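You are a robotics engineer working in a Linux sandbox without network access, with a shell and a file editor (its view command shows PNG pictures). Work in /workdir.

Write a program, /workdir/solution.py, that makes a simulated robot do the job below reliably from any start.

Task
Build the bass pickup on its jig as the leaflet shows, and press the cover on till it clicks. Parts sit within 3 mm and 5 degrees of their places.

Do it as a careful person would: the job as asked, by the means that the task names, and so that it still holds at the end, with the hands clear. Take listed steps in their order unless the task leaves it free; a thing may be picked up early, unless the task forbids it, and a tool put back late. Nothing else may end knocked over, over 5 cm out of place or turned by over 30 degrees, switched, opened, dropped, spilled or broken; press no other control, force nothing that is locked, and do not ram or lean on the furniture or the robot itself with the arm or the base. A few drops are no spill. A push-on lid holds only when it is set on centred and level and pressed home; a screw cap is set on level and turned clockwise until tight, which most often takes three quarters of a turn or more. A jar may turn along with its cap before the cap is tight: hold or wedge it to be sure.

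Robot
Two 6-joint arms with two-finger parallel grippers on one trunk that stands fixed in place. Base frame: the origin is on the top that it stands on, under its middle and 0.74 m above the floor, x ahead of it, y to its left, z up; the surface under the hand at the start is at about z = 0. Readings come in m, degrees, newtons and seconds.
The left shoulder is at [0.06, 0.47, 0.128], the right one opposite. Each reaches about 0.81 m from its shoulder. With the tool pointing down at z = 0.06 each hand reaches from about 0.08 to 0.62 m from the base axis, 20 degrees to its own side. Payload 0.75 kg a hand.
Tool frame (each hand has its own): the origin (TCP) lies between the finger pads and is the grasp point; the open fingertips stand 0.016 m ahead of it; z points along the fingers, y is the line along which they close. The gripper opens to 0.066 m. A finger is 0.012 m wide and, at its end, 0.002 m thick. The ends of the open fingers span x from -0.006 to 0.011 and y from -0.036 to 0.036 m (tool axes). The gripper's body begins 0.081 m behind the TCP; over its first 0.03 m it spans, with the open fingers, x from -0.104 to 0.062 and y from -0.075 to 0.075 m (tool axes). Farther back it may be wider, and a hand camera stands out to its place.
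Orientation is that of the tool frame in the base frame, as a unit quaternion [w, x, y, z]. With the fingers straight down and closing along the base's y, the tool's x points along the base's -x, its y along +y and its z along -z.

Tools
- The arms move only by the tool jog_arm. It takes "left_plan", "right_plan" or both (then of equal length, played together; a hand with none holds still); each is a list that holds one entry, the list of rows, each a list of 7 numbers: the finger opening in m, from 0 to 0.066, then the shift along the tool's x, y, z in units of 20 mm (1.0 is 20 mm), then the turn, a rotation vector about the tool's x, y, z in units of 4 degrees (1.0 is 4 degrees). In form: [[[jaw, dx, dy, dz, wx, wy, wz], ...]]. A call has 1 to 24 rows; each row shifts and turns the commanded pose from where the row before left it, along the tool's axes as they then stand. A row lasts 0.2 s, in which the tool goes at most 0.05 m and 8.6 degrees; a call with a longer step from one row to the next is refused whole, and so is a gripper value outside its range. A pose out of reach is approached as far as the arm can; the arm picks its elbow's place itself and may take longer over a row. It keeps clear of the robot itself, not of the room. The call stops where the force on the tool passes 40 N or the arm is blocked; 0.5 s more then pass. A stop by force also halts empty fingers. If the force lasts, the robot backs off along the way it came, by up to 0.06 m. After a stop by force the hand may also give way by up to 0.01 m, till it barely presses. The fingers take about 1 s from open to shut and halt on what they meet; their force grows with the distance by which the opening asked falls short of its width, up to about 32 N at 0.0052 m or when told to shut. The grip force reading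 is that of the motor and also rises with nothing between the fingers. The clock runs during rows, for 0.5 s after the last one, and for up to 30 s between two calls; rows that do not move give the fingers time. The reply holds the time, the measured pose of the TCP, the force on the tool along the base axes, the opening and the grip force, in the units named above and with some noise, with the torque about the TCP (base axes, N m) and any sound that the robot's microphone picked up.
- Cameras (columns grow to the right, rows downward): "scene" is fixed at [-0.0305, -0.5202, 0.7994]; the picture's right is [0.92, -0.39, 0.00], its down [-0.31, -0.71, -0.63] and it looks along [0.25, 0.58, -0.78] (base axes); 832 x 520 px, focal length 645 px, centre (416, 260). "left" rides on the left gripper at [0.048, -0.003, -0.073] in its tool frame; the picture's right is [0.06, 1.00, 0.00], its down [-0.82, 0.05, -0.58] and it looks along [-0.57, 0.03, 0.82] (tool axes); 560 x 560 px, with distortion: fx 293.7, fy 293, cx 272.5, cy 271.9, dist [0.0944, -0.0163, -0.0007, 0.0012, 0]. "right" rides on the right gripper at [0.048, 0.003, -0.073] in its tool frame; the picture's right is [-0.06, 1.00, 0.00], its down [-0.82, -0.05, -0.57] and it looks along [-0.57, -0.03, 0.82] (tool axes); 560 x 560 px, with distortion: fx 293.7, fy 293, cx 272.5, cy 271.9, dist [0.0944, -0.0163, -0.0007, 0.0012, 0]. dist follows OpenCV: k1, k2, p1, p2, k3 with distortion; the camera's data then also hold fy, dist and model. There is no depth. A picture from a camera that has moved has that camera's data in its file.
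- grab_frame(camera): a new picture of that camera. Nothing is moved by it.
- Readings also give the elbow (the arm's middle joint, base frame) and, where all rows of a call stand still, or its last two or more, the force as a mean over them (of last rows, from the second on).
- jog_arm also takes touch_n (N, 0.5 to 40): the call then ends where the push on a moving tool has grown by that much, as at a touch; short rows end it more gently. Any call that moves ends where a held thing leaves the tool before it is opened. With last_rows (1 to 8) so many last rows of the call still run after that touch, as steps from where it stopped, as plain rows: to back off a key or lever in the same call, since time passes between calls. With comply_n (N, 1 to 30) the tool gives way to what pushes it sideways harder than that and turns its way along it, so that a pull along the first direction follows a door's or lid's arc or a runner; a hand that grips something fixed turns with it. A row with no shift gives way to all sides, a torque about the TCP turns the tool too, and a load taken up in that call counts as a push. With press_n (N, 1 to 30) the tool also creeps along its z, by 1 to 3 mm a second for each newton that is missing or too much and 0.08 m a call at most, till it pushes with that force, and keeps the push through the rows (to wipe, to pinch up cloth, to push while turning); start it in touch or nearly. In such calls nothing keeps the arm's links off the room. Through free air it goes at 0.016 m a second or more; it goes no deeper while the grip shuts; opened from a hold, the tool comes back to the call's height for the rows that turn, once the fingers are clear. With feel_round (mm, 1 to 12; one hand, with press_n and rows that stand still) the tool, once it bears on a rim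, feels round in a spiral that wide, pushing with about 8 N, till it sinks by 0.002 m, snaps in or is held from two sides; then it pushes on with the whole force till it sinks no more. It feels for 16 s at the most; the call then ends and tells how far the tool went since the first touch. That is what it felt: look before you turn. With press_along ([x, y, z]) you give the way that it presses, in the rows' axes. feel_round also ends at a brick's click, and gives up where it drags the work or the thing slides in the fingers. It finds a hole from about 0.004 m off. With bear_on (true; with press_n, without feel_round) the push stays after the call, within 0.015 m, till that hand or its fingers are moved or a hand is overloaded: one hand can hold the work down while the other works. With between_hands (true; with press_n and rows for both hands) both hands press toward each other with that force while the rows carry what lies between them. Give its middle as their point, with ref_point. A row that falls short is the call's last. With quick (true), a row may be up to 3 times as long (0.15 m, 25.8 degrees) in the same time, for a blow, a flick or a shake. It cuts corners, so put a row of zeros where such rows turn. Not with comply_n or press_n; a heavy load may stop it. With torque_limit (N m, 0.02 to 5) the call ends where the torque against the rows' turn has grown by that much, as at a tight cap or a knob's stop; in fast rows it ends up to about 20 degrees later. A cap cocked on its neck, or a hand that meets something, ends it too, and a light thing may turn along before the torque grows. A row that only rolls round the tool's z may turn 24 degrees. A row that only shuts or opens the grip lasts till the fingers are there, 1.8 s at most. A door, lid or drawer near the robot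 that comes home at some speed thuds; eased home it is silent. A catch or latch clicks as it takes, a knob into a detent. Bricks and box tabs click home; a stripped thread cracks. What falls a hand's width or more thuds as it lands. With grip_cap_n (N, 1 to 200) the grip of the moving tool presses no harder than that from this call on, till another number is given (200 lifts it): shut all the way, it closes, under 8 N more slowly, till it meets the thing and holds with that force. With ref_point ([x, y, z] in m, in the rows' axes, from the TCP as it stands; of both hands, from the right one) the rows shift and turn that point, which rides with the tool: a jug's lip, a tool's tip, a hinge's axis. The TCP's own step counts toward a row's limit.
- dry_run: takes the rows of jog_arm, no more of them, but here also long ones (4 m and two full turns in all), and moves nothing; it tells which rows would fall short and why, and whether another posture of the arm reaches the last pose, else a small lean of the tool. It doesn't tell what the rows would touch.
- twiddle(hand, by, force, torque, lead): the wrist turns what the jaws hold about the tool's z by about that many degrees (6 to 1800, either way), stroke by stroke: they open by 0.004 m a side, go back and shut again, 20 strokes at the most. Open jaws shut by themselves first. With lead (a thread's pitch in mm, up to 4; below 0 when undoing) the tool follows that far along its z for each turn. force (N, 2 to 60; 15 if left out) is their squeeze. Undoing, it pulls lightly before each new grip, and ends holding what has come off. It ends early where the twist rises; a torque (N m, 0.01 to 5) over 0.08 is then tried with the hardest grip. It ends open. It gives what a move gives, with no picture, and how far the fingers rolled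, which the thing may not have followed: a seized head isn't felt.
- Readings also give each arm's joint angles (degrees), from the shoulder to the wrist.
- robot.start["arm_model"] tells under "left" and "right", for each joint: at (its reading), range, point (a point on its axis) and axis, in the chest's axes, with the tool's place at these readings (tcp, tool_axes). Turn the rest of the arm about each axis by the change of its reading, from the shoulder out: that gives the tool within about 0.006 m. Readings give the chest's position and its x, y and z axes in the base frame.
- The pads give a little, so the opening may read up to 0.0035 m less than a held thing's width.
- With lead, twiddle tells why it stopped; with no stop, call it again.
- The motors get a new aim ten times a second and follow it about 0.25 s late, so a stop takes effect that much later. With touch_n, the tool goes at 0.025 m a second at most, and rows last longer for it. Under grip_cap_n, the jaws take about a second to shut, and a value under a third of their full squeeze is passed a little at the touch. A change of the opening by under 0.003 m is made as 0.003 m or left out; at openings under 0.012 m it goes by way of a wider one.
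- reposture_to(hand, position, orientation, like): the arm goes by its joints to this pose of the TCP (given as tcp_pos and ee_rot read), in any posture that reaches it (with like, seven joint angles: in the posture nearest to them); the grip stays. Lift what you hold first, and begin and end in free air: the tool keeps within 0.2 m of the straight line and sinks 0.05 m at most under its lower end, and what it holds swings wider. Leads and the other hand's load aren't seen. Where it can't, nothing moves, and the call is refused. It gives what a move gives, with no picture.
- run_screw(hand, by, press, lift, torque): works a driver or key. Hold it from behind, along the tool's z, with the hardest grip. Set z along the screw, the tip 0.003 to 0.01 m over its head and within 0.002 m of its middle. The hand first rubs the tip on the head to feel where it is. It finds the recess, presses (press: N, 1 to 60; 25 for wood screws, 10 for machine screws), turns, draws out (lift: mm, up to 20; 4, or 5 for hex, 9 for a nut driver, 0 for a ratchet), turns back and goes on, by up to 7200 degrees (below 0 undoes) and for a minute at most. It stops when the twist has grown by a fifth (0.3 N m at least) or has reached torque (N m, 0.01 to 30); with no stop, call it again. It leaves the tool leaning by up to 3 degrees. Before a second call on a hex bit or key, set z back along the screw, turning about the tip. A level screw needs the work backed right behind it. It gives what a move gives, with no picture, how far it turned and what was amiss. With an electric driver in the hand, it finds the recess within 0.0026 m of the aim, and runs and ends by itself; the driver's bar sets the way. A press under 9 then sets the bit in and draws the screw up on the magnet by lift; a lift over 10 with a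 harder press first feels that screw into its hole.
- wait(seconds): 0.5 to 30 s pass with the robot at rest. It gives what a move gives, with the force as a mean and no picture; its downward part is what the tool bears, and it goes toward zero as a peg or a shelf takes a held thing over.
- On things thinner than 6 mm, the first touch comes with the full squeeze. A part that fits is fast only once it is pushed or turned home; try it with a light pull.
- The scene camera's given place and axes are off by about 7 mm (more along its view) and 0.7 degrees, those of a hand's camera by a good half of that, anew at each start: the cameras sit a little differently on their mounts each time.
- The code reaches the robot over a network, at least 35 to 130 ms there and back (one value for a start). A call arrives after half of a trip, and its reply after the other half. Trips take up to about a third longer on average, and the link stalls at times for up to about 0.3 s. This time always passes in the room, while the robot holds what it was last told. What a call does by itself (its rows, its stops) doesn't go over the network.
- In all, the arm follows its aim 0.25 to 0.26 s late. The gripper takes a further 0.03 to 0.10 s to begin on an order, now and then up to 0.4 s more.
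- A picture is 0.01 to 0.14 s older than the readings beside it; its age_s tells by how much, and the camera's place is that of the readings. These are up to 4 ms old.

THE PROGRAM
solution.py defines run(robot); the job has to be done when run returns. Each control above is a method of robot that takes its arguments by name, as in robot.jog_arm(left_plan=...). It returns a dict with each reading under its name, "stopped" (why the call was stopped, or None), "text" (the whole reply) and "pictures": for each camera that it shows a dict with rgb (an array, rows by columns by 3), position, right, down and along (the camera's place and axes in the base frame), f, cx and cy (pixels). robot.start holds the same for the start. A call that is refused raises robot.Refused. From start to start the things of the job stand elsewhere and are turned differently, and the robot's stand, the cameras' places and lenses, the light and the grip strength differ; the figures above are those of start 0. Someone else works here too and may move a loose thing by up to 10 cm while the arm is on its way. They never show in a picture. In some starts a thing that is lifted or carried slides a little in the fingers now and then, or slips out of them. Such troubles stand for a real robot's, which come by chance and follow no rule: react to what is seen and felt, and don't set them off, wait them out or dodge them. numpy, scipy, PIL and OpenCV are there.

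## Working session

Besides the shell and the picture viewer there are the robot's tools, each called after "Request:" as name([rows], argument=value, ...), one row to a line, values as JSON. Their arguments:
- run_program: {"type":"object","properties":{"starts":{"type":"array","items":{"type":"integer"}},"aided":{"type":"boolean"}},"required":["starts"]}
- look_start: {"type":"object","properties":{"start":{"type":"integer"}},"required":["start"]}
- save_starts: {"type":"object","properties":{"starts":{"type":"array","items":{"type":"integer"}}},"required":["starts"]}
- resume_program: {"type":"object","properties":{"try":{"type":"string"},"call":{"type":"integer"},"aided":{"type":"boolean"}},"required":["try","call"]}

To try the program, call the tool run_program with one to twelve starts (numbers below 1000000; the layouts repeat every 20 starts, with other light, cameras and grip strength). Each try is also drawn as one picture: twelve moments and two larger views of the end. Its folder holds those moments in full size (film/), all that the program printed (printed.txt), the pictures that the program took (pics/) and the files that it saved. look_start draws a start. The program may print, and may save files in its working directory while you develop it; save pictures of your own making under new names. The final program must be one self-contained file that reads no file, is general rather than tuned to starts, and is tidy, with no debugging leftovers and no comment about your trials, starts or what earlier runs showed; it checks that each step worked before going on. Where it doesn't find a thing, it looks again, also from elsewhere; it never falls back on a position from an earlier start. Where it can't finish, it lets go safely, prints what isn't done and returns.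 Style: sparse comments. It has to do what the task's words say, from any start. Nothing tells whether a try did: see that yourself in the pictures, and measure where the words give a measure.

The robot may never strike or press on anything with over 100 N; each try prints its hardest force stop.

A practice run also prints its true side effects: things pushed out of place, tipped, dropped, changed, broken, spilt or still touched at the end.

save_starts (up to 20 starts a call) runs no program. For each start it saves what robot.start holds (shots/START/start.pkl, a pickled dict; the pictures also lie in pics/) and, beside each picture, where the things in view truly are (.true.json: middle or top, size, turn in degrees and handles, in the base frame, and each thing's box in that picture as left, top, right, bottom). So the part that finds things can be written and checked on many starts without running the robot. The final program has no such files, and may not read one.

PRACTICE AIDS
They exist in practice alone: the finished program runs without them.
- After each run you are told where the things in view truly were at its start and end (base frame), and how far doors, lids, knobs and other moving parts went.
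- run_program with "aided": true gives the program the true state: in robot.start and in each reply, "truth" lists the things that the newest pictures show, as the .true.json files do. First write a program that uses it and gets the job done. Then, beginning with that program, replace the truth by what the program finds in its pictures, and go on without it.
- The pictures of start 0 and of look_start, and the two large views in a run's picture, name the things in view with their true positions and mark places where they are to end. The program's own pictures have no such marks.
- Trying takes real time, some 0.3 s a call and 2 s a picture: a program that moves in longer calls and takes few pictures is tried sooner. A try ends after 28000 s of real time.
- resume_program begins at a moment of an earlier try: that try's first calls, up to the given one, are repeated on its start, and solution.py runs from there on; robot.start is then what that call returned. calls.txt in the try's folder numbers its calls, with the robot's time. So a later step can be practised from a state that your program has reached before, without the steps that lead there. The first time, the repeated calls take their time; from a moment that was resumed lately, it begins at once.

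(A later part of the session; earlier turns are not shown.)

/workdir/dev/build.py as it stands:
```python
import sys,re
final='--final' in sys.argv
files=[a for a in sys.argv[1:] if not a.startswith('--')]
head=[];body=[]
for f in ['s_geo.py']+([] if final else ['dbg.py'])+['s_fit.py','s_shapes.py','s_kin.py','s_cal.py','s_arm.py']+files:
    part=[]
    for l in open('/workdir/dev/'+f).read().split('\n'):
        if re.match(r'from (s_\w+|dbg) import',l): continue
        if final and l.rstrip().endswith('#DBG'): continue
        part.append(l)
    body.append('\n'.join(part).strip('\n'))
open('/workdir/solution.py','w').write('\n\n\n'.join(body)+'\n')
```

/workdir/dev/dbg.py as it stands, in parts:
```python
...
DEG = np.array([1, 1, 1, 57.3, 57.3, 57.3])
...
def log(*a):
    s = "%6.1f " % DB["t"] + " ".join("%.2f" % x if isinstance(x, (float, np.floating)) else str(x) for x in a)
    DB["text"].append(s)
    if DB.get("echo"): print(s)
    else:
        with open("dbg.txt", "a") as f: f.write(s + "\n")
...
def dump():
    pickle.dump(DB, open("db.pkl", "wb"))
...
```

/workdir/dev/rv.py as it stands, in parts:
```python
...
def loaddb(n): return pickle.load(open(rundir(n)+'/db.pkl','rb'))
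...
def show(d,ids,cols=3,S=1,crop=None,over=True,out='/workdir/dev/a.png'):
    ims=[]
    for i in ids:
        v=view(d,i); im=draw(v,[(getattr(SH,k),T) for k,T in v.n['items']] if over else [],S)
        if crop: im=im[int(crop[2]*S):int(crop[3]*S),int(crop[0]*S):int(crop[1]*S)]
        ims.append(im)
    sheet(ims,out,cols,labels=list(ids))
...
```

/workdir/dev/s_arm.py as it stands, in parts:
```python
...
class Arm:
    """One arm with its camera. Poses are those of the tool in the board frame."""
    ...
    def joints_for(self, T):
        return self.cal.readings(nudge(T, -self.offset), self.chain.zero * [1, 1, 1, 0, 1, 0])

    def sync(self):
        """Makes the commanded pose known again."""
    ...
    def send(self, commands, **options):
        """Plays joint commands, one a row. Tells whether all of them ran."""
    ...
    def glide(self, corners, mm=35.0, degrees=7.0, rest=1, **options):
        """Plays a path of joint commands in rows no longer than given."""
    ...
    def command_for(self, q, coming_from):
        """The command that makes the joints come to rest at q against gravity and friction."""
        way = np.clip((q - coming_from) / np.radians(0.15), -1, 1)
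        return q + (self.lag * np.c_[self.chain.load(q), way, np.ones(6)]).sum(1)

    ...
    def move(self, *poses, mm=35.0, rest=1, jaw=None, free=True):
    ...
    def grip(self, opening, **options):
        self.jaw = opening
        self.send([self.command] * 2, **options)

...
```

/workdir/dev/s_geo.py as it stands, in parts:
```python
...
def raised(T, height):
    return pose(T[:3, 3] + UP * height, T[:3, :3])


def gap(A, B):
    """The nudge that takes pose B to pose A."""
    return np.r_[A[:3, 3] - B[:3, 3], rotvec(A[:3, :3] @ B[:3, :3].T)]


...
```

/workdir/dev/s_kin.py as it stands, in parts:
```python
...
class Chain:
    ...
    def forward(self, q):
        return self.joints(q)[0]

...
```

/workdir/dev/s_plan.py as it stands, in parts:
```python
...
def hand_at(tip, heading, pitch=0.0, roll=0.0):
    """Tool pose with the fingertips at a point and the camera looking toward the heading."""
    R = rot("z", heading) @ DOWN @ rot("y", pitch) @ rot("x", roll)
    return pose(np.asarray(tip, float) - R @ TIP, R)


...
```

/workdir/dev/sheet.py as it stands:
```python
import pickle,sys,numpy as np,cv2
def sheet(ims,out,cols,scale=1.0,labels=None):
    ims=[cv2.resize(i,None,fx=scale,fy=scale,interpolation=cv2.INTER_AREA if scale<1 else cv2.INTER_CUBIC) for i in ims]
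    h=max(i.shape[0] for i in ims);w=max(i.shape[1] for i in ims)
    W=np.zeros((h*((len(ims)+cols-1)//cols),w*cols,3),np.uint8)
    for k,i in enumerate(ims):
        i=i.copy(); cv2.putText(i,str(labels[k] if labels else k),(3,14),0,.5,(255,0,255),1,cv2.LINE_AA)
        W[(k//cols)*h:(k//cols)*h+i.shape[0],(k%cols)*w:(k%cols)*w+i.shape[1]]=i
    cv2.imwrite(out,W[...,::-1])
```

```bash
cd /workdir/dev; ./lg 19_40 95 221; ./lg 19_40 484 492; echo; ./lg 19_42 159 195
```

```text
  95.9   inspect baseplate 0.77 360 [0.61 0.34 0.3  0.14 0.5  0.04] [0.77 0.76 0.76]
  95.9 PLAN 1 magnet [ 30.33 205.55  23.89] left 0.18 to [ 0.   0.  32.9] hold [ -0.   0. -90.]
  99.4   see magnet 0.81 104 [ 0.18  0.35  0.13 -0.11 -0.   -0.13]
 102.4   see magnet 0.79 104 [-0.09 -0.49  0.03  0.01 -0.01 -0.03]
 106.2   grip magnet 9.90 [-0.52 -0.67  0.29]
 106.2   held magnet 0.87 0.87 66 [-0.1   0.09  0.1   0.39 -0.65  0.05]
 112.2   held magnet 0.97 0.97 65 [ 0.17 -0.16 -0.49 -0.44  0.84 -0.3 ]
 113.4   held magnet 0.91 0.91 65 [ 0.1  -0.15 -0.37 -0.32  0.76 -0.17]
 113.4   bearer 0.76 227 [ 0.63  0.26  0.05  0.01 -0.04 -0.02]
 116.7   lower [ 1.18 -0.14  3.03 -0.04 -0.18  0.05] [0. 0.] [-0.7, 3.4, 2.3]
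 117.7   lower [ 1.06  0.09  2.92  0.04 -0.1   0.05] [0. 0.] [0.5, 0.8, 6.6]
 118.7   lower [ 1.04  0.08  2.91 -0.04 -0.02  0.05] [-1.2  -0.11] [-0.6, 3.9, 3.6]
 119.5   lower [ 1.07 -0.04  2.93 -0.05 -0.18  0.29] [-2.39 -0.19] [2.2, -2.8, 7.2]
 120.5   lower [ 1.06 -0.14  2.93 -0.05 -0.18  0.37] [-3.59 -0.15] [1.2, -0.8, 3.0]
 121.2   lower [-1.38 -0.32  1.42  0.03 -0.09  0.29] [-4.78  0.  ] [3.9, -4.7, 0.6]
 122.4   held magnet 0.85 0.85 57 [-0.19 -0.13  0.01  0.04 -1.99  0.25]
 122.4   before release True [-1.47  0.71  1.47 -2.56  0.27 -0.2 ]
 127.7   inspect magnet 0.93 104 [-0.93  1.28  2.57 -2.96 -0.62 -0.  ] [0.8  0.93]
 137.9   press [-0.19 -0.39 -1.89 -0.17  0.03 -0.  ] [0.5, -2.2, 8.6]
 143.2   inspect magnet 0.85 97 [-0.81  1.05  0.08  0.61 -0.4   0.09] [0.85 0.92]
 143.2 PLAN 2 coil [127.74  67.52  19.33] left 0.27 to [-11.53   0.    37.65] hold [ 0.  0. 90.]
 145.9   see coil 0.98 232 [-0.25 -0.05  0.08 -0.19  0.07 -0.1 ]
 148.7   see coil 0.97 232 [ 0.07 -0.09 -0.02 -0.12  0.09 -0.04]
 151.2   grip coil 20.40 [-0.46 -0.96 -0.51]
 151.2   held coil 0.95 0.95 199 [-0.42 -0.09 -0.23  0.62 -0.18 -0.09]
 156.6   held coil 0.89 0.89 200 [-0.01 -0.03 -0.01  0.23  0.02 -0.03]
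 157.8   held coil 0.91 0.91 199 [ 0.02 -0.07 -0.07  0.27  0.15 -0.03]
 157.8   bearer 0.83 145 [-0.05  0.12  0.05  0.02 -0.02  0.13]
 159.0   lower [ 0.4  -1.1   6.   -0.16  0.1   0.12] [0. 0.] [1.7, -2.2, 8.6]
 160.0   lower [-0.21  0.85  1.59  0.    0.11  0.11] [-0.41  1.13] [3.1, -4.6, 0.1]
 161.6   lower [ 0.86  0.05  0.92 -0.24 -0.14  0.1 ] [-0.41  1.13] [-0.7, 0.2, 2.1]
 162.8   held coil 0.93 0.93 199 [-0.03 -0.04  0.02  0.24  0.01 -0.01]
 162.8   before release True [ 0.33 -0.63  2.19 -0.25 -0.04  0.11]
 167.5   inspect coil 0.94 232 [-0.05 -0.53  0.56 -0.02  0.88  0.13] [0.94 0.94 0.94]
 167.5 PLAN 3 coil [125.78 -63.23  19.15] right 1.71 to [11.53  0.   37.65] hold [ -0.   0. -90.]
 176.8   see coil 0.96 232 [-0.45  0.02  0.98 -0.02 -0.38 -0.04]
 179.6   see coil 0.98 232 [-0.13 -0.3   0.38  0.    0.08 -0.01]
 186.3   grip coil 20.40 [-0.48 -0.53 -0.36]
 186.3   held coil 0.97 0.97 201 [-0.1  -0.02 -0.05 -0.11 -0.01  0.02]
 194.9   held coil 0.88 0.88 201 [ 0.03  0.06  0.   -0.26  0.15 -0.  ]
 196.0   held coil 0.93 0.93 201 [-0.    0.05  0.07 -0.23  0.04 -0.03]
 196.0   bearer 0.45 67 [0.65 0.27 0.   0.   0.   0.08]
 200.8   lower [ 0.35  1.39  5.74  0.24 -0.18  0.01] [0. 0.] [2.4, 2.1, 7.7]
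 202.0   lower [ 0.28  1.46  5.74  0.64 -0.25 -0.09] [-0.29 -1.16] [3.6, 8.1, 5.1]
 202.8   lower [-0.09  1.06  5.73  0.64 -0.25  0.48] [-0.52 -2.34] [2.9, 5.1, 3.5]
 203.6   lower [-0.17  0.46  5.62  0.89 -0.32  0.15] [-0.42 -3.54] [3.1, 8.0, 4.9]
 204.6   lower [-0.47 -0.44  5.71  0.89 -0.32  0.15] [-0.01 -4.67] [1.0, 5.2, 3.7]
 205.9   held coil 0.94 0.94 201 [ 0.17  0.08 -0.15 -0.27  0.77  0.08]
 205.9   before release False [-0.41 -0.64  6.35  0.17 -0.26 -0.04]
 208.3   held coil 0.93 0.93 201 [ 0.17  0.09 -0.12 -0.36  0.77  0.07]
 208.3   bearer 0.64 64 [ 0.86 -0.78 -0.   -0.03  0.   -0.23]
 214.8   lower [-0.16  0.62  5.09  0.2   0.    0.25] [0. 0.] [1.2, 3.3, 8.1]
 215.6   lower [-0.17  0.72  5.09  0.2   0.01  0.09] [0. 0.] [1.0, 1.6, 7.9]
 215.6   held coil 0.94 0.94 201 [ 0.19  0.07 -0.17 -0.2   0.78  0.08]
 215.6   before release True [-0.37  0.36  4.95  0.13 -0.13  0.04]
 220.5   inspect coil 0.92 232 [ 0.32 -0.83  0.41  0.15 -0.92 -0.04] [0.92 0.92 0.92]
 220.5 PLAN 4 pole [  25.98 -142.48   23.16] right 0.29 to [ 11.53 -28.5   32.9 ] hold [ 0.  0. 30.]
 491.1   inspect coil 0.93 339 [ 0.06 -0.52  0.22 -0.44 -0.86 -0.2 ] [0.93 0.93 0.93]
 491.1   inspect coil 0.89 320 [-0.36 -0.76  0.35 -0.22  0.85 -0.01] [0.89 0.89 0.89]
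 491.1   inspect pole 0.69 88 [-0.13 -0.74  0.06  0.35 -0.24  0.02] [0.69 0.7  0.68 0.66 0.29 0.24 0.24]
 491.1   inspect pole 0.67 88 [-0.32 -0.58 -0.18  0.49 -0.35 -0.2 ] [0.67 0.66 0.65 0.58 0.19 0.19 0.21]
 491.1   inspect pole 0.70 88 [-0.44 -0.28 -0.28  1.22 -0.96 -0.14] [0.7  0.68 0.64 0.62 0.41 0.38 0.3 ]
 491.1   inspect pole 0.74 88 [-0.5  -0.75 -0.65 -0.27 -0.39  0.2 ] [0.74 0.74 0.69 0.66 0.51 0.52 0.44]
 491.1   inspect pole 0.72 88 [-0.11 -1.27 -0.36 -0.97  0.07 -0.03] [0.72 0.74 0.72 0.44 0.34 0.33 0.28]
 491.1   inspect pole 0.75 88 [-0.   -1.39 -0.49 -0.66 -0.37  0.16] [0.75 0.75 0.76 0.74 0.42 0.26 0.26]
 491.1   inspect pole 0.74 88 [-0.37 -0.82  0.62  0.02  0.16  0.09] [0.74 0.73 0.72 0.66 0.53 0.29 0.18]
 491.1 TROUBLE the pole is not where it should be

 159.5   inspect coil 0.95 232 [ 0.27 -0.57  0.32 -0.26 -0.41  0.36] [0.95 0.95 0.95]
 159.5 PLAN 3 coil [121.73 -27.04  19.24] right 1.49 to [11.53  0.   37.65] hold [ -0.   0. -90.]
 169.7   see coil 0.99 232 [-0.11  0.1   0.17  0.11 -0.07 -0.08]
 172.7   see coil 0.97 232 [ 0.09  0.03 -0.1   0.1  -0.05  0.03]
 182.2   grip coil 20.50 [0.68 0.02 0.16]
 182.2   held coil 0.92 0.92 201 [-1.65 -0.03 -1.73  0.07 -0.93  0.08]
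 184.2 TROUBLE the coil can't be set down as it is held
 184.2 TROUBLE the coil can't be set down as it is held
 184.2 TROUBLE the coil can't be set down as it is held
 184.2 TROUBLE the coil can't be set down as it is held
 184.2 TROUBLE the coil can't be set down as it is held
 184.2 TROUBLE the coil can't be set down as it is held
 184.2 TROUBLE the coil can't be set down as it is held
 194.5 REAL 249 {'reposture_to': 2, 'jog_arm': 136, 'grab_frame': 78} cpu 36
```

```bash
cd /workdir/dev; ./lg 19_42 169 183 xxx; python - <<'E'
from rv import *
d=loaddb('19_42')
print([(i,round(v['t'],1)) for i,v in enumerate(d['views']) if 165<v['t']<190])
for m in d['moves']:
    if 172<m['t']<185: print(round(m['t'],1),np.degrees(m['q']),np.degrees(m['cmd']-m['q']),m['force'],m['width'])
E
```

```text
 169.7   look right v35 0.95 179 [ 0.95 -0.37  0.31  0.08 -0.08 -0.06]
 169.7   see coil 0.99 232 [-0.11  0.1   0.17  0.11 -0.07 -0.08]
 172.7   look right v36 0.93 89 [ 1.1  -0.34 -0.09  0.1  -0.08 -0.11]
 172.7   see coil 0.97 232 [ 0.09  0.03 -0.1   0.1  -0.05  0.03]
 174.3    settle [-0.62  0.48 -1.18]
 175.1    settle [-0.68  1.39  0.79]
 176.2    settle [1.12 1.14 0.69]
 177.0    settle [-1.22 -0.23 -1.56]
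 178.1    settle [-0.08 -0.65  0.63]
 179.1    settle [ 1.02  1.14 -0.31]
 180.0    settle [ 0.46 -0.09 -1.49]
 180.8    settle [-0.36 -0.58 -0.16]
 182.2   grip coil 20.50 [0.68 0.02 0.16]
 182.2   look right v37 0.87 40 [ 0. -0.  0.  0. -0. -0.]
 182.2   held coil 0.92 0.92 201 [-1.65 -0.03 -1.73  0.07 -0.93  0.08]
[(35, 169.7), (36, 172.7), (37, 182.2)]
172.7 [55.23 44.38 55.66  0.01 79.5  -5.49] [ 0.31 -0.52 -0.04 -0.24 -0.28  0.5 ] [0.6, 0.5, 2.8] 34.0
174.3 [55.23 44.98 56.45  0.01 78.11 -5.48] [ 0.44 -0.72  0.22 -0.27 -0.4   0.55] [0.9, 1.8, 2.9] 34.0
175.1 [55.34 45.09 56.63 -0.41 78.01 -5.13] [ 0.32 -1.42  0.08  0.16 -0.36  0.2 ] [2.6, 3.3, 0.1] 34.0
176.2 [55.35 44.93 56.9   0.01 77.96 -5.27] [ 0.1  -1.68 -0.5   0.02 -0.35 -0.44] [-1.3, -1.5, -2.3] 34.0
177.0 [55.32 44.94 56.44 -0.24 77.9  -5.34] [ 0.1  -1.1  -0.75  0.01 -0.28 -0.05] [-2.9, -5.6, -0.8] 34.0
178.1 [55.39 45.03 56.7  -0.09 77.6  -5.31] [ 0.09 -1.23  0.01  0.03  0.04  0.1 ] [2.0, 3.7, 1.0] 34.0
179.1 [55.34 44.89 56.78  0.01 78.12 -5.38] [ 0.01 -1.42 -0.61 -0.17 -0.36  0.09] [-2.8, -4.8, -1.1] 34.0
180.0 [55.4  44.97 56.4  -0.09 78.22 -5.29] [ 0.04 -0.98 -0.51 -0.14 -0.6   0.18] [-5.1, -6.5, -1.1] 34.0
180.8 [55.32 44.97 56.66  0.02 77.65 -5.4 ] [-0.   -1.27  0.05 -0.18 -0.11  0.07] [2.5, 4.2, 0.0] 34.0
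182.2 [55.34 44.93 57.24 -0.04 77.27 -5.37] [-0.02 -1.24 -0.53 -0.12  0.28  0.03] [1.3, 2.2, -0.2] 20.5
184.2 [55.31 44.91 56.06 -0.04 78.72 -5.39] [-0.14 -2.23 -1.1  -0.18  0.08  0.3 ] [0.5, 0.6, -2.1] 20.5
```

```bash
cd /workdir/dev; python - <<'E'
from rv import *
for run in ('19_40','19_42'):
  d=loaddb(run); M=d['moves']; n=0
  for z,a,b in zip(M,M[1:],M[2:]):
    if z['side']==a['side']==b['side'] and np.allclose(a['cmd'],b['cmd']) and not b['tag'] and n<26:
        n+=1; print('%.0f dt %.1f %.1f jaw %2.0f->%2.0f'%(b['t'],a['t']-z['t'],b['t']-a['t'],a['jaw'],b['jaw']),'dcmd',np.degrees(a['cmd']-z['cmd'])[:5],'dq',np.degrees(b['q']-a['q'])[:5])
E
```

```text
72 dt 22.1 1.4 jaw 66->57 dcmd [ 25.13  -2.75  24.4    0.1  -20.57] dq [ 0.01  0.17  0.16 -0.03  0.03]
76 dt 1.6 1.7 jaw 57-> 0 dcmd [ 0.05  1.99  1.34 -0.32 -3.25] dq [-0.09  0.1   0.06  0.04 -0.06]
93 dt 1.0 1.6 jaw  0->52 dcmd [ 0.01  0.09  0.51 -0.   -0.21] dq [ 0.07  0.02  0.07 -0.38 -0.06]
96 dt 2.0 1.2 jaw 52->66 dcmd [-0.02 -2.96 -4.43 -0.2   5.95] dq [ 0.03 -0.05 -0.42 -0.    0.47]
101 dt 3.5 1.8 jaw 66->23 dcmd [-18.38 -28.14  45.88   0.07 -16.7 ] dq [ 0.01 -0.02  0.13  0.01 -0.  ]
106 dt 0.8 1.5 jaw 23-> 0 dcmd [ 0.05 -0.   -0.02 -0.41 -0.05] dq [-0.    0.08 -0.04  0.01  0.07]
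124 dt 1.2 1.5 jaw  0->18 dcmd [-0.58  0.66 -1.11 -0.27  0.51] dq [-0.07  0.06 -0.14  0.15  0.14]
128 dt 2.0 1.8 jaw 18->66 dcmd [-0.09 -2.58 -4.28  0.1   6.27] dq [ 0.02 -0.32 -0.07 -0.07 -0.08]
132 dt 2.1 1.8 jaw 66-> 0 dcmd [-0.12  1.73  3.31  0.21 -3.62] dq [ 0.   -0.01  0.6   0.21 -0.67]
143 dt 1.4 1.8 jaw  0->66 dcmd [-0.   -0.91 -2.42 -0.2   3.46] dq [ 0.03 -0.04 -0.27 -0.09  0.1 ]
148 dt 2.7 1.6 jaw 66->34 dcmd [-16.36   3.63  -1.43  -0.18  -1.29] dq [ 0.04 -0.02  0.03 -0.12 -0.24]
151 dt 1.3 1.2 jaw 34-> 0 dcmd [-0.02  0.71  0.98 -0.12 -1.68] dq [ 0.02 -0.02  0.07 -0.    0.06]
164 dt 1.2 1.3 jaw  0->29 dcmd [-0.16 -0.26 -0.68  0.09  0.12] dq [-0.02  0.02 -0.04  0.17 -0.18]
168 dt 2.0 1.4 jaw 29->66 dcmd [ 0.01 -2.25 -5.    0.3   6.45] dq [ 0.01 -0.28 -0.03 -0.04 -0.05]
186 dt 0.8 1.2 jaw 34-> 0 dcmd [-0.05  0.14 -0.64  0.1  -0.22] dq [-0.    0.06 -0.12  0.09  0.14]
217 dt 0.8 1.3 jaw  0->29 dcmd [ 0.13  0.18 -0.22 -0.08  0.05] dq [-0.29 -0.03  0.14 -0.16 -0.54]
220 dt 2.2 1.4 jaw 29->66 dcmd [-0.27 -2.55 -5.2   0.    5.74] dq [-0.04 -0.03 -0.12  0.26  0.18]
227 dt 5.1 1.8 jaw 66->22 dcmd [-10.33 -20.59  38.88   0.28 -15.86] dq [-0.01 -0.05  0.08 -0.   -0.03]
234 dt 0.8 1.2 jaw 22-> 0 dcmd [ 0.14 -0.09 -0.04 -0.05  0.07] dq [ 0.01 -0.01 -0.05  0.1  -0.01]
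248 dt 0.7 1.8 jaw  0->16 dcmd [ 0.06  0.08  0.14 -0.13 -0.26] dq [ 0.04  0.03  0.03 -0.07 -0.15]
252 dt 2.2 1.6 jaw 16->66 dcmd [-0.01 -2.78 -5.07  0.05  6.27] dq [ 0.05 -0.29 -0.1  -0.22 -0.15]
257 dt 4.0 1.8 jaw 66->22 dcmd [  5.95 -25.98  45.76  -0.06 -17.53] dq [-0.15 -0.    0.02  0.27  0.05]
261 dt 1.6 1.2 jaw 22-> 0 dcmd [-0.35  1.68  0.99  0.51 -2.56] dq [ 0.02 -0.01  0.13  0.39 -0.13]
275 dt 0.8 1.5 jaw  0->16 dcmd [ 0.05  0.06  0.26 -0.03 -0.17] dq [ 0.02  0.11 -0.11  0.2   0.29]
278 dt 2.2 1.6 jaw 16->66 dcmd [-0.18 -2.63 -5.35  0.21  6.46] dq [ 0.01 -0.09 -0.29  0.    0.38]
285 dt 4.9 1.8 jaw 66->22 dcmd [  8.09 -32.29  59.32   8.96 -28.65] dq [-0.02  0.23  0.07 -0.11 -0.05]
75 dt 22.7 1.8 jaw 66->57 dcmd [ 24.31  -2.84  25.2    0.13 -21.02] dq [ 0.04  0.05  0.2   0.07 -0.5 ]
80 dt 1.7 1.8 jaw 57-> 0 dcmd [ 0.07  2.08  1.14 -0.13 -3.05] dq [ 0.09  0.31 -0.05 -0.17  0.13]
95 dt 1.0 2.1 jaw  0->52 dcmd [-0.04  0.21  0.29 -0.   -0.5 ] dq [ 0.06  0.01 -0.02 -0.11  0.05]
98 dt 2.3 1.2 jaw 52->66 dcmd [ 0.06 -3.03 -4.98 -0.14  6.41] dq [ 0.02 -0.06 -0.   -0.04 -0.05]
104 dt 3.8 2.0 jaw 66->23 dcmd [-18.04 -27.95  46.22  -0.44 -17.21] dq [ 0.06 -0.23  0.34 -0.15 -0.44]
109 dt 0.8 1.3 jaw 23-> 0 dcmd [ 0.   -0.76  0.03 -0.01  0.12] dq [-0.01 -0.07  0.12 -0.14 -0.16]
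127 dt 0.8 1.7 jaw  0->18 dcmd [ 0.02  0.05 -0.39 -0.01  0.05] dq [-0.    0.03 -0.04  0.15  0.08]
131 dt 2.3 1.6 jaw 18->66 dcmd [-0.01 -3.03 -4.69  0.09  6.24] dq [-0.   -0.19  0.19 -0.08 -0.21]
136 dt 3.6 1.7 jaw 66->34 dcmd [-26.74 -18.38  33.97  -0.3  -15.15] dq [-0.09 -0.07  0.13  0.23 -0.11]
140 dt 1.6 1.2 jaw 34-> 0 dcmd [-0.    1.    0.96  0.19 -2.07] dq [-0.    0.06 -0.07  0.03  0.12]
156 dt 1.0 1.9 jaw  0->29 dcmd [-0.04  0.2   0.32 -0.   -0.52] dq [-0.01 -0.03  0.12 -0.02  0.16]
160 dt 2.3 1.6 jaw 29->66 dcmd [ 0.13 -2.94 -5.28 -0.14  6.67] dq [ 0.02 -0.06 -0.26 -0.09  0.11]
182 dt 0.8 1.4 jaw 34-> 0 dcmd [-0.13 -0.29  0.81  0.07 -0.06] dq [ 0.02 -0.04  0.57 -0.06 -0.39]
187 dt 2.0 2.7 jaw  0->32 dcmd [-0.14 -1.01 -1.74 -0.06  1.25] dq [ 0.01 -0.03 -0.49 -0.05  0.41]
190 dt 1.9 1.4 jaw 32->66 dcmd [ 0.17 -1.02 -5.19  0.11  6.45] dq [ 0.01 -0.12 -0.06 -0.05  0.08]
```

```bash
cd /workdir/dev; cat > x4.py <<'E'
from s_plan import *
def run(robot):
    arm=Arm(robot,'right'); arm.sync()
    T=hand_at((330,-50,70),90); arm.move(T); arm.move(raised(T,4)); arm.move(T)
    up=arm.command_for(arm.joints_for(raised(T,5)),arm.joints_for(T)); dn=arm.command_for(arm.joints_for(T),arm.joints_for(raised(T,5)))
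    def rep(name,L): L=np.array(L); print(name,'mean',L.mean(0),'sd',L.std(0))
    for rest in (0,1,3):
        A=[];B=[];C=[];D=[]
        for k in range(10):
            arm.glide([up],6,rest=0); arm.glide([dn],2.5,rest=rest); a=gap(arm.pose,T)[:3]; A.append(a)
            arm.send([arm.command]*2); b=gap(arm.pose,T)[:3]; B.append(b-a)
            if rest==0:
                arm.grip(40 if k%2 else 50); c=gap(arm.pose,T)[:3]; C.append(c-b); D.append(c)
        rep('rest %d'%rest,A); rep('  still',B)
        if C: rep('  grip',C); rep('  after grip',D)
E
python build.py s_plan.py x4.py
```

```text
(no output)
```

Request:
run_program(starts=[0])

```text
start 0: the program ran to its end; ended at 161 s after 104 calls; force stops 0; side effects: none; picture: runs/020_start0/film.png
truly, at the start (base frame, m): pickup baseplate middle [0.206, 0.21, 0.027], turned -90.0 degrees; bar magnet middle [0.281, 0.21, 0.023], turned -90.0 degrees; pickup coil middle [0.376, -0.058, 0.019], turned 179.0 degrees; pickup coil middle [0.378, 0.072, 0.019], turned 77.0 degrees; pole piece middle [0.122, -0.152, 0.01], turned -111.0 degrees; pole piece middle [0.163, -0.157, 0.023], turned 128.0 degrees; pole piece middle [0.268, 0.121, 0.023], turned -24.0 degrees; pole piece middle [0.151, -0.263, 0.01], turned 145.0 degrees; pole piece middle [0.141, 0.128, 0.01], turned -85.0 degrees; pole piece middle [0.137, -0.205, 0.01], turned -171.0 degrees; pole piece middle [0.277, -0.137, 0.023], turned 17.0 degrees; pole piece middle [0.144, -0.237, 0.01], turned 33.0 degrees; pickup cover middle [0.345, -0.233, 0.023], turned -2.0 degrees; pickup jig middle [0.251, 0.005, 0.026], turned -90.0 degrees; pickup work board middle [0.276, 0.005, 0.011], turned -90.0 degrees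; bass pickup leaflet middle [0.537, 0.02, 0.133], turned -89.0 degrees
truly, at the end (base frame, m): pickup baseplate middle [0.206, 0.21, 0.027], turned -90.0 degrees; bar magnet middle [0.281, 0.21, 0.023], turned -90.0 degrees; pickup coil middle [0.376, -0.058, 0.019], turned 179.0 degrees; pickup coil middle [0.378, 0.072, 0.019], turned 77.0 degrees; pole piece middle [0.122, -0.152, 0.01], turned -111.0 degrees; pole piece middle [0.163, -0.157, 0.023], turned 128.0 degrees; pole piece middle [0.268, 0.121, 0.023], turned -24.0 degrees; pole piece middle [0.151, -0.263, 0.01], turned 145.0 degrees; pole piece middle [0.141, 0.128, 0.01], turned -85.0 degrees; pole piece middle [0.137, -0.205, 0.01], turned -171.0 degrees; pole piece middle [0.144, -0.237, 0.01], turned 33.0 degrees; pickup cover middle [0.345, -0.233, 0.023], turned -2.0 degrees; pickup work board middle [0.276, 0.005, 0.011], turned -90.0 degrees; pickup jig middle [0.251, 0.005, 0.026], turned -90.0 degrees; bass pickup leaflet middle [0.537, 0.02, 0.133], turned -89.0 degrees; flannel middle [0.365, 0.433, 0.02], its own corners [[0.36, 0.536, 0.001], [0.299, 0.426, 0.002], [0.37, 0.309, 0.014], [0.435, 0.53, 0.001]], 30% lying open
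rest 0 mean [-1.44 -0.4  -1.74] sd [1.05 0.76 1.33]
  still mean [-0.15 -0.22 -0.32] sd [0.17 0.29 0.29]
  grip mean [-0.15 -0.18 -0.36] sd [0.31 0.57 0.37]
  after grip mean [-1.74 -0.8  -2.42] sd [1.01 0.83 1.05]
rest 1 mean [-4.56  0.69 -1.97] sd [1.15 0.51 1.12]
  still mean [-0.07 -0.09 -0.23] sd [0.05 0.08 0.12]
rest 3 mean [-7.17  1.88 -1.31] sd [0.96 0.77 1.37]
  still mean [-0.06 -0.06 -0.2 ] sd [0.05 0.07 0.09]
```

```bash
cd /workdir/dev; cat > x4.py <<'E'
from s_plan import *
def run(robot):
    arm=Arm(robot,'right'); arm.sync()
    T=hand_at((330,-50,70),90); arm.move(T); arm.move(raised(T,4)); arm.move(T)
    up=arm.command_for(arm.joints_for(raised(T,5)),arm.joints_for(T)); dn=arm.command_for(arm.joints_for(T),arm.joints_for(raised(T,5)))
    log(np.degrees(up-dn), gap(arm.chain.forward(up),arm.chain.forward(dn))*DEG)
    for mu,md in ((6,2.5),(2.5,6),(2.5,2.5),(40,40)):
        arm.sync(); log('--',mu,md)
        for k in range(12):
            arm.glide([up],mu,rest=0); arm.glide([dn],md,rest=1); log(gap(arm.pose,T)[:3],np.degrees(arm.q-dn))
    dump()
E
python build.py s_plan.py x4.py
```

```text
(no output)
```

Request:
run_program(starts=[0])

```text
start 0: the program ran to its end; ended at 175 s after 104 calls; force stops 0; side effects: none; picture: runs/021_start0/film.png
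truly, at the start (base frame, m): pickup baseplate middle [0.206, 0.21, 0.027], turned -90.0 degrees; bar magnet middle [0.281, 0.21, 0.023], turned -90.0 degrees; pickup coil middle [0.376, -0.058, 0.019], turned 179.0 degrees; pickup coil middle [0.378, 0.072, 0.019], turned 77.0 degrees; pole piece middle [0.122, -0.152, 0.01], turned -111.0 degrees; pole piece middle [0.163, -0.157, 0.023], turned 128.0 degrees; pole piece middle [0.268, 0.121, 0.023], turned -24.0 degrees; pole piece middle [0.151, -0.263, 0.01], turned 145.0 degrees; pole piece middle [0.141, 0.128, 0.01], turned -85.0 degrees; pole piece middle [0.137, -0.205, 0.01], turned -171.0 degrees; pole piece middle [0.277, -0.137, 0.023], turned 17.0 degrees; pole piece middle [0.144, -0.237, 0.01], turned 33.0 degrees; pickup cover middle [0.345, -0.233, 0.023], turned -2.0 degrees; pickup jig middle [0.251, 0.005, 0.026], turned -90.0 degrees; pickup work board middle [0.276, 0.005, 0.011], turned -90.0 degrees; bass pickup leaflet middle [0.537, 0.02, 0.133], turned -89.0 degrees
truly, at the end (base frame, m): pickup baseplate middle [0.206, 0.21, 0.027], turned -90.0 degrees; bar magnet middle [0.281, 0.21, 0.023], turned -90.0 degrees; pickup coil middle [0.376, -0.058, 0.019], turned 179.0 degrees; pickup coil middle [0.378, 0.072, 0.019], turned 77.0 degrees; pole piece middle [0.122, -0.152, 0.01], turned -111.0 degrees; pole piece middle [0.163, -0.157, 0.023], turned 128.0 degrees; pole piece middle [0.268, 0.121, 0.023], turned -24.0 degrees; pole piece middle [0.151, -0.263, 0.01], turned 145.0 degrees; pole piece middle [0.141, 0.128, 0.01], turned -85.0 degrees; pole piece middle [0.137, -0.205, 0.01], turned -171.0 degrees; pole piece middle [0.144, -0.237, 0.01], turned 33.0 degrees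; pickup cover middle [0.345, -0.233, 0.023], turned -2.0 degrees; pickup work board middle [0.276, 0.005, 0.011], turned -90.0 degrees; pickup jig middle [0.251, 0.005, 0.026], turned -90.0 degrees; bass pickup leaflet middle [0.537, 0.02, 0.133], turned -89.0 degrees; flannel middle [0.365, 0.433, 0.02], its own corners [[0.36, 0.536, 0.001], [0.299, 0.426, 0.002], [0.37, 0.309, 0.014], [0.435, 0.53, 0.001]], 30% lying open
```

```bash
cd /workdir/dev; cut -c7- ../runs/021_start0/dbg.txt
```

```text
 [-0.   -1.31 -1.3   0.    1.25 -0.  ] [ 1.09  1.7  18.27  1.14 -0.73  0.  ]
 -- 6 2.50
 [0.8 0.7 0.6] [-0.01  0.57  0.08  0.04  0.11  0.14]
 [0.9 1.  0.3] [ 0.01  0.56  0.15  0.01 -0.06  0.17]
 [ 0.1  0.2 -0.2] [ 0.04  0.35  0.61  0.01 -0.31  0.19]
 [ 0.2 -0.4 -2.9] [ 0.    0.31  1.22 -0.01 -0.98  0.16]
 [-0.2 -0.1 -1.4] [-0.03  0.21  1.1   0.22 -0.81  0.08]
 [-0.7 -0.6 -2.3] [ 0.03  0.12  1.41  0.1  -1.02  0.17]
 [-1.1 -2.3 -2.8] [-0.02  0.07  1.61  0.06 -0.8   0.12]
 [-1.9 -2.2 -5.4] [-0.01  0.01  2.22  0.27 -1.51  0.08]
 [-1.3 -1.6 -3.3] [ 0.02  0.01  1.8   0.13 -1.19  0.15]
 [-2.  -2.  -3.2] [-0.02 -0.26  2.25  0.33 -1.52  0.06]
 [-1.9 -1.9 -4.1] [-0.01 -0.26  2.43  0.31 -1.81  0.07]
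 [-2.4 -2.6 -4. ] [-0.02 -0.37  2.59  0.33 -1.75  0.06]
 -- 2.50 6
 [0.8 0.9 1.3] [ 0.01  0.57 -0.06  0.04  0.25 -0.01]
 [1.4 1.2 2.9] [ 0.01  0.64 -0.49 -0.08  0.64  0.02]
 [1.1 0.8 1.7] [-0.04  0.65 -0.28  0.06  0.5  -0.06]
 [1.7 1.4 2.2] [-0.05  0.72 -0.5   0.04  0.54 -0.06]
 [1.  0.8 0.1] [ 0.02  0.65  0.04 -0.08  0.1   0.04]
 [2.1 2.2 3.7] [ 0.05  0.88 -1.06 -0.19  0.99  0.08]
 [1.3 1.1 1.5] [ 0.02  1.03 -0.88 -0.09  1.12  0.03]
 [3.3 3.3 3.3] [-0.02  1.41 -1.9  -0.14  1.52  0.  ]
 [ 1.9  1.7 -0.5] [-0.    1.3  -0.96 -0.09  0.92  0.01]
 [ 2.1  1.7 -0. ] [ 0.01  1.4  -1.23 -0.18  1.23  0.05]
 [2.5 2.5 2.8] [-0.    1.28 -1.57 -0.11  1.44  0.02]
 [2.8 2.6 3.9] [ 0.07  1.32 -1.86 -0.34  1.73 -0.04]
 -- 2.50 2.50
 [ 0.5  0.2 -0.9] [-0.02  0.6   0.33  0.06 -0.05 -0.04]
 [ 0.4  1.1 -1.1] [ 0.02  0.57  0.41  0.13 -0.35 -0.01]
 [ 0.1  0.4 -0. ] [ 0.02  0.63  0.1   0.09  0.26 -0.  ]
 [ 0.4  1.  -0.1] [0.04 0.69 0.01 0.06 0.18 0.02]
 [ 0.6  0.7 -1.1] [ 0.05  0.73  0.14 -0.05  0.03  0.05]
 [ 0.3  0.2 -1.4] [-0.01  0.68  0.28  0.09  0.03 -0.03]
 [ 1.2  0.4 -0.6] [-0.01  0.55  0.35 -0.1  -0.22  0.01]
 [-0.   0.1 -2.2] [ 0.02  0.59  0.6   0.06 -0.31  0.  ]
 [0.6 0.6 0.5] [ 0.01  0.53  0.17  0.04  0.07 -0.01]
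 [ 0.3 -0.2 -1. ] [-0.02  0.51  0.5   0.06 -0.13 -0.04]
 [0.5 0.6 0.1] [ 0.01  0.62  0.09  0.06  0.17 -0.01]
 [ 0.5  0.4 -1.8] [-0.01  0.68  0.37  0.06 -0.17 -0.03]
 -- 40 40
 [ 0.4  0.7 -0.6] [ 0.03  0.58  0.3   0.04 -0.11  0.02]
 [ 0.5 -0.3 -1.5] [ 0.04  0.57  0.48 -0.17 -0.13  0.07]
 [-0.  -0.1  0.4] [ 0.    0.51  0.22  0.09  0.26 -0.02]
 [-0.2 -0.3 -0.7] [-0.03  0.4   0.62  0.18 -0.17 -0.07]
 [0.5 1.  1.2] [ 0.03  0.64 -0.16  0.06  0.4   0.01]
 [1.7 0.9 2.6] [-0.03  0.55 -0.28 -0.1   0.4  -0.17]
 [ 0.4 -0.8 -3. ] [ 0.02  0.55  0.83 -0.17 -0.45  0.05]
 [ 1.  -0.3 -0.9] [-0.08  0.4   0.66  0.01 -0.41 -0.17]
 [ 1.3 -0.1 -2.1] [-0.08  0.36  0.96 -0.04 -0.9  -0.23]
 [ 0.5 -1.  -0. ] [-0.06  0.44  0.42 -0.03  0.15 -0.22]
 [1.3 0.9 1.2] [-0.03  0.55 -0.    0.01  0.11 -0.12]
 [ 0.9 -0.  -0.8] [-0.06  0.52  0.44  0.04 -0.19 -0.15]
```

```bash
cd /workdir/dev; cat > x4.py <<'E'
from s_plan import *
def run(robot):
    arm=Arm(robot,'right'); arm.sync()
    T=hand_at((330,-50,70),90); arm.move(T); arm.move(raised(T,4)); arm.move(T)
    up=arm.command_for(arm.joints_for(raised(T,5)),arm.joints_for(T)); dn=arm.command_for(arm.joints_for(T),arm.joints_for(raised(T,5)))
    def rep(name,L):
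        L=np.array(L); k=np.arange(len(L)); fitl=np.polyfit(k,L,1); log(name,'mean',L.mean(0),'drift',fitl[0],'sd',(L-np.outer(k,fitl[0])-fitl[1]).std(0),'z',L[:,2])
    def rp(q): arm.command=q; arm.sync()
    L=[]
    for k in range(8): rp(up); rp(dn); L.append(gap(arm.pose,T)[:3])
    rep('reposture',L); L=[]; M=[]
    for k in range(8):
        rp(up); arm.glide([dn],2.5,rest=1); L.append(gap(arm.pose,T)[:3]); rp(dn); M.append(gap(arm.pose,T)[:3])
    rep('rp up, jog down',L); rep('  then rp',M); L=[]
    for k in range(8): rp(up); arm.glide([dn],0.85,rest=1); L.append(gap(arm.pose,T)[:3])
    rep('rp up, slow down',L); L=[]
    for k in range(8):
        rp(up); arm.send([up+(dn-up)*t for t in (0.3,0.6,0.8,0.9,0.95,0.98,0.995,1,1)]); L.append(gap(arm.pose,T)[:3])
    rep('rp up, eased down',L); L=[]
    for k in range(8):
        rp(up); rp(dn); a=arm.pose; arm.grip(40 if k%2 else 50); L.append(gap(arm.pose,a)[:3])
    rep('grip after rp',L)
    log(arm.reply['text'])
    dump()
E
python build.py s_plan.py x4.py
```

```text
(no output)
```

Request:
run_program(starts=[0])

```text
start 0: the program ran to its end; ended at 143 s after 100 calls; force stops 0; side effects: none; picture: runs/022_start0/film.png
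truly, at the start (base frame, m): pickup baseplate middle [0.206, 0.21, 0.027], turned -90.0 degrees; bar magnet middle [0.281, 0.21, 0.023], turned -90.0 degrees; pickup coil middle [0.376, -0.058, 0.019], turned 179.0 degrees; pickup coil middle [0.378, 0.072, 0.019], turned 77.0 degrees; pole piece middle [0.122, -0.152, 0.01], turned -111.0 degrees; pole piece middle [0.163, -0.157, 0.023], turned 128.0 degrees; pole piece middle [0.268, 0.121, 0.023], turned -24.0 degrees; pole piece middle [0.151, -0.263, 0.01], turned 145.0 degrees; pole piece middle [0.141, 0.128, 0.01], turned -85.0 degrees; pole piece middle [0.137, -0.205, 0.01], turned -171.0 degrees; pole piece middle [0.277, -0.137, 0.023], turned 17.0 degrees; pole piece middle [0.144, -0.237, 0.01], turned 33.0 degrees; pickup cover middle [0.345, -0.233, 0.023], turned -2.0 degrees; pickup jig middle [0.251, 0.005, 0.026], turned -90.0 degrees; pickup work board middle [0.276, 0.005, 0.011], turned -90.0 degrees; bass pickup leaflet middle [0.537, 0.02, 0.133], turned -89.0 degrees
truly, at the end (base frame, m): pickup baseplate middle [0.206, 0.21, 0.027], turned -90.0 degrees; bar magnet middle [0.281, 0.21, 0.023], turned -90.0 degrees; pickup coil middle [0.376, -0.058, 0.019], turned 179.0 degrees; pickup coil middle [0.378, 0.072, 0.019], turned 77.0 degrees; pole piece middle [0.122, -0.152, 0.01], turned -111.0 degrees; pole piece middle [0.163, -0.157, 0.023], turned 128.0 degrees; pole piece middle [0.268, 0.121, 0.023], turned -24.0 degrees; pole piece middle [0.151, -0.263, 0.01], turned 145.0 degrees; pole piece middle [0.141, 0.128, 0.01], turned -85.0 degrees; pole piece middle [0.137, -0.205, 0.01], turned -171.0 degrees; pole piece middle [0.144, -0.237, 0.01], turned 33.0 degrees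; pickup cover middle [0.345, -0.233, 0.023], turned -2.0 degrees; pickup work board middle [0.276, 0.005, 0.011], turned -90.0 degrees; pickup jig middle [0.251, 0.005, 0.026], turned -90.0 degrees; bass pickup leaflet middle [0.537, 0.02, 0.133], turned -89.0 degrees; flannel middle [0.365, 0.433, 0.02], its own corners [[0.36, 0.536, 0.001], [0.299, 0.426, 0.002], [0.37, 0.309, 0.014], [0.435, 0.53, 0.001]], 30% lying open
```

```bash
cd /workdir/dev; cat ../runs/022_start0/dbg.txt | cut -c1-220 | head -8; sed -n 6,9p ../runs/022_start0/calls.txt
```

```text
  19.0 reposture mean [0.74 0.61 1.02] drift [-0.05  0.06  0.34] sd [0.31 0.24 0.42] z [ 0.3 -0.7  0.6  1.   1.5  1.8  1.4  2.3]
  48.8 rp up, jog down mean [0.72 0.22 0.4 ] drift [0.08 0.01 0.1 ] sd [0.3  0.68 1.22] z [ 0.6  0.7 -2.2  2.2 -0.8  1.   1.   0.7]
  48.8   then rp mean [ 0.62  0.1  -0.05] drift [ 0.07 -0.    0.01] sd [0.33 0.66 1.09] z [ 0.2  0.6 -2.2  1.1 -0.9  0.8  0.9 -0.9]
  95.1 rp up, slow down mean [ 0.34 -0.41 -0.21] drift [ 0.11 -0.02  0.15] sd [0.47 0.83 0.91] z [-0.3 -1.6  1.2 -0.9 -1.5  0.7  0.2  0.5]
 120.4 rp up, eased down mean [1.32 0.2  0.76] drift [ 0.07  0.02 -0.09] sd [0.34 0.33 0.67] z [ 1.6  1.4 -0.   1.3 -0.5  0.3  1.1  0.9]
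 142.6 grip after rp mean [-0.47 -0.44 -1.05] drift [-0.05 -0.1  -0.07] sd [0.35 0.45 0.74] z [-0.3 -0.5 -2.  -1.7 -1.3 -0.2 -0.3 -2.1]
 142.6 time: 142.6
left_tcp_pos: [0.3275, 0.1316, 0.2256]
6 7.9 s reposture_to
7 8.7 s reposture_to
8 9.5 s reposture_to
9 10.3 s reposture_to
```

```bash
cd /workdir/dev; python - <<'E'
from rv import *
d=loaddb('19_40')
ids=[i for i,v in enumerate(d['views']) if 484<v['t']<492]; print(ids)
show(d,ids,2,2.2,(100,460,150,470),0)
E
```

```text
[103, 104]
```

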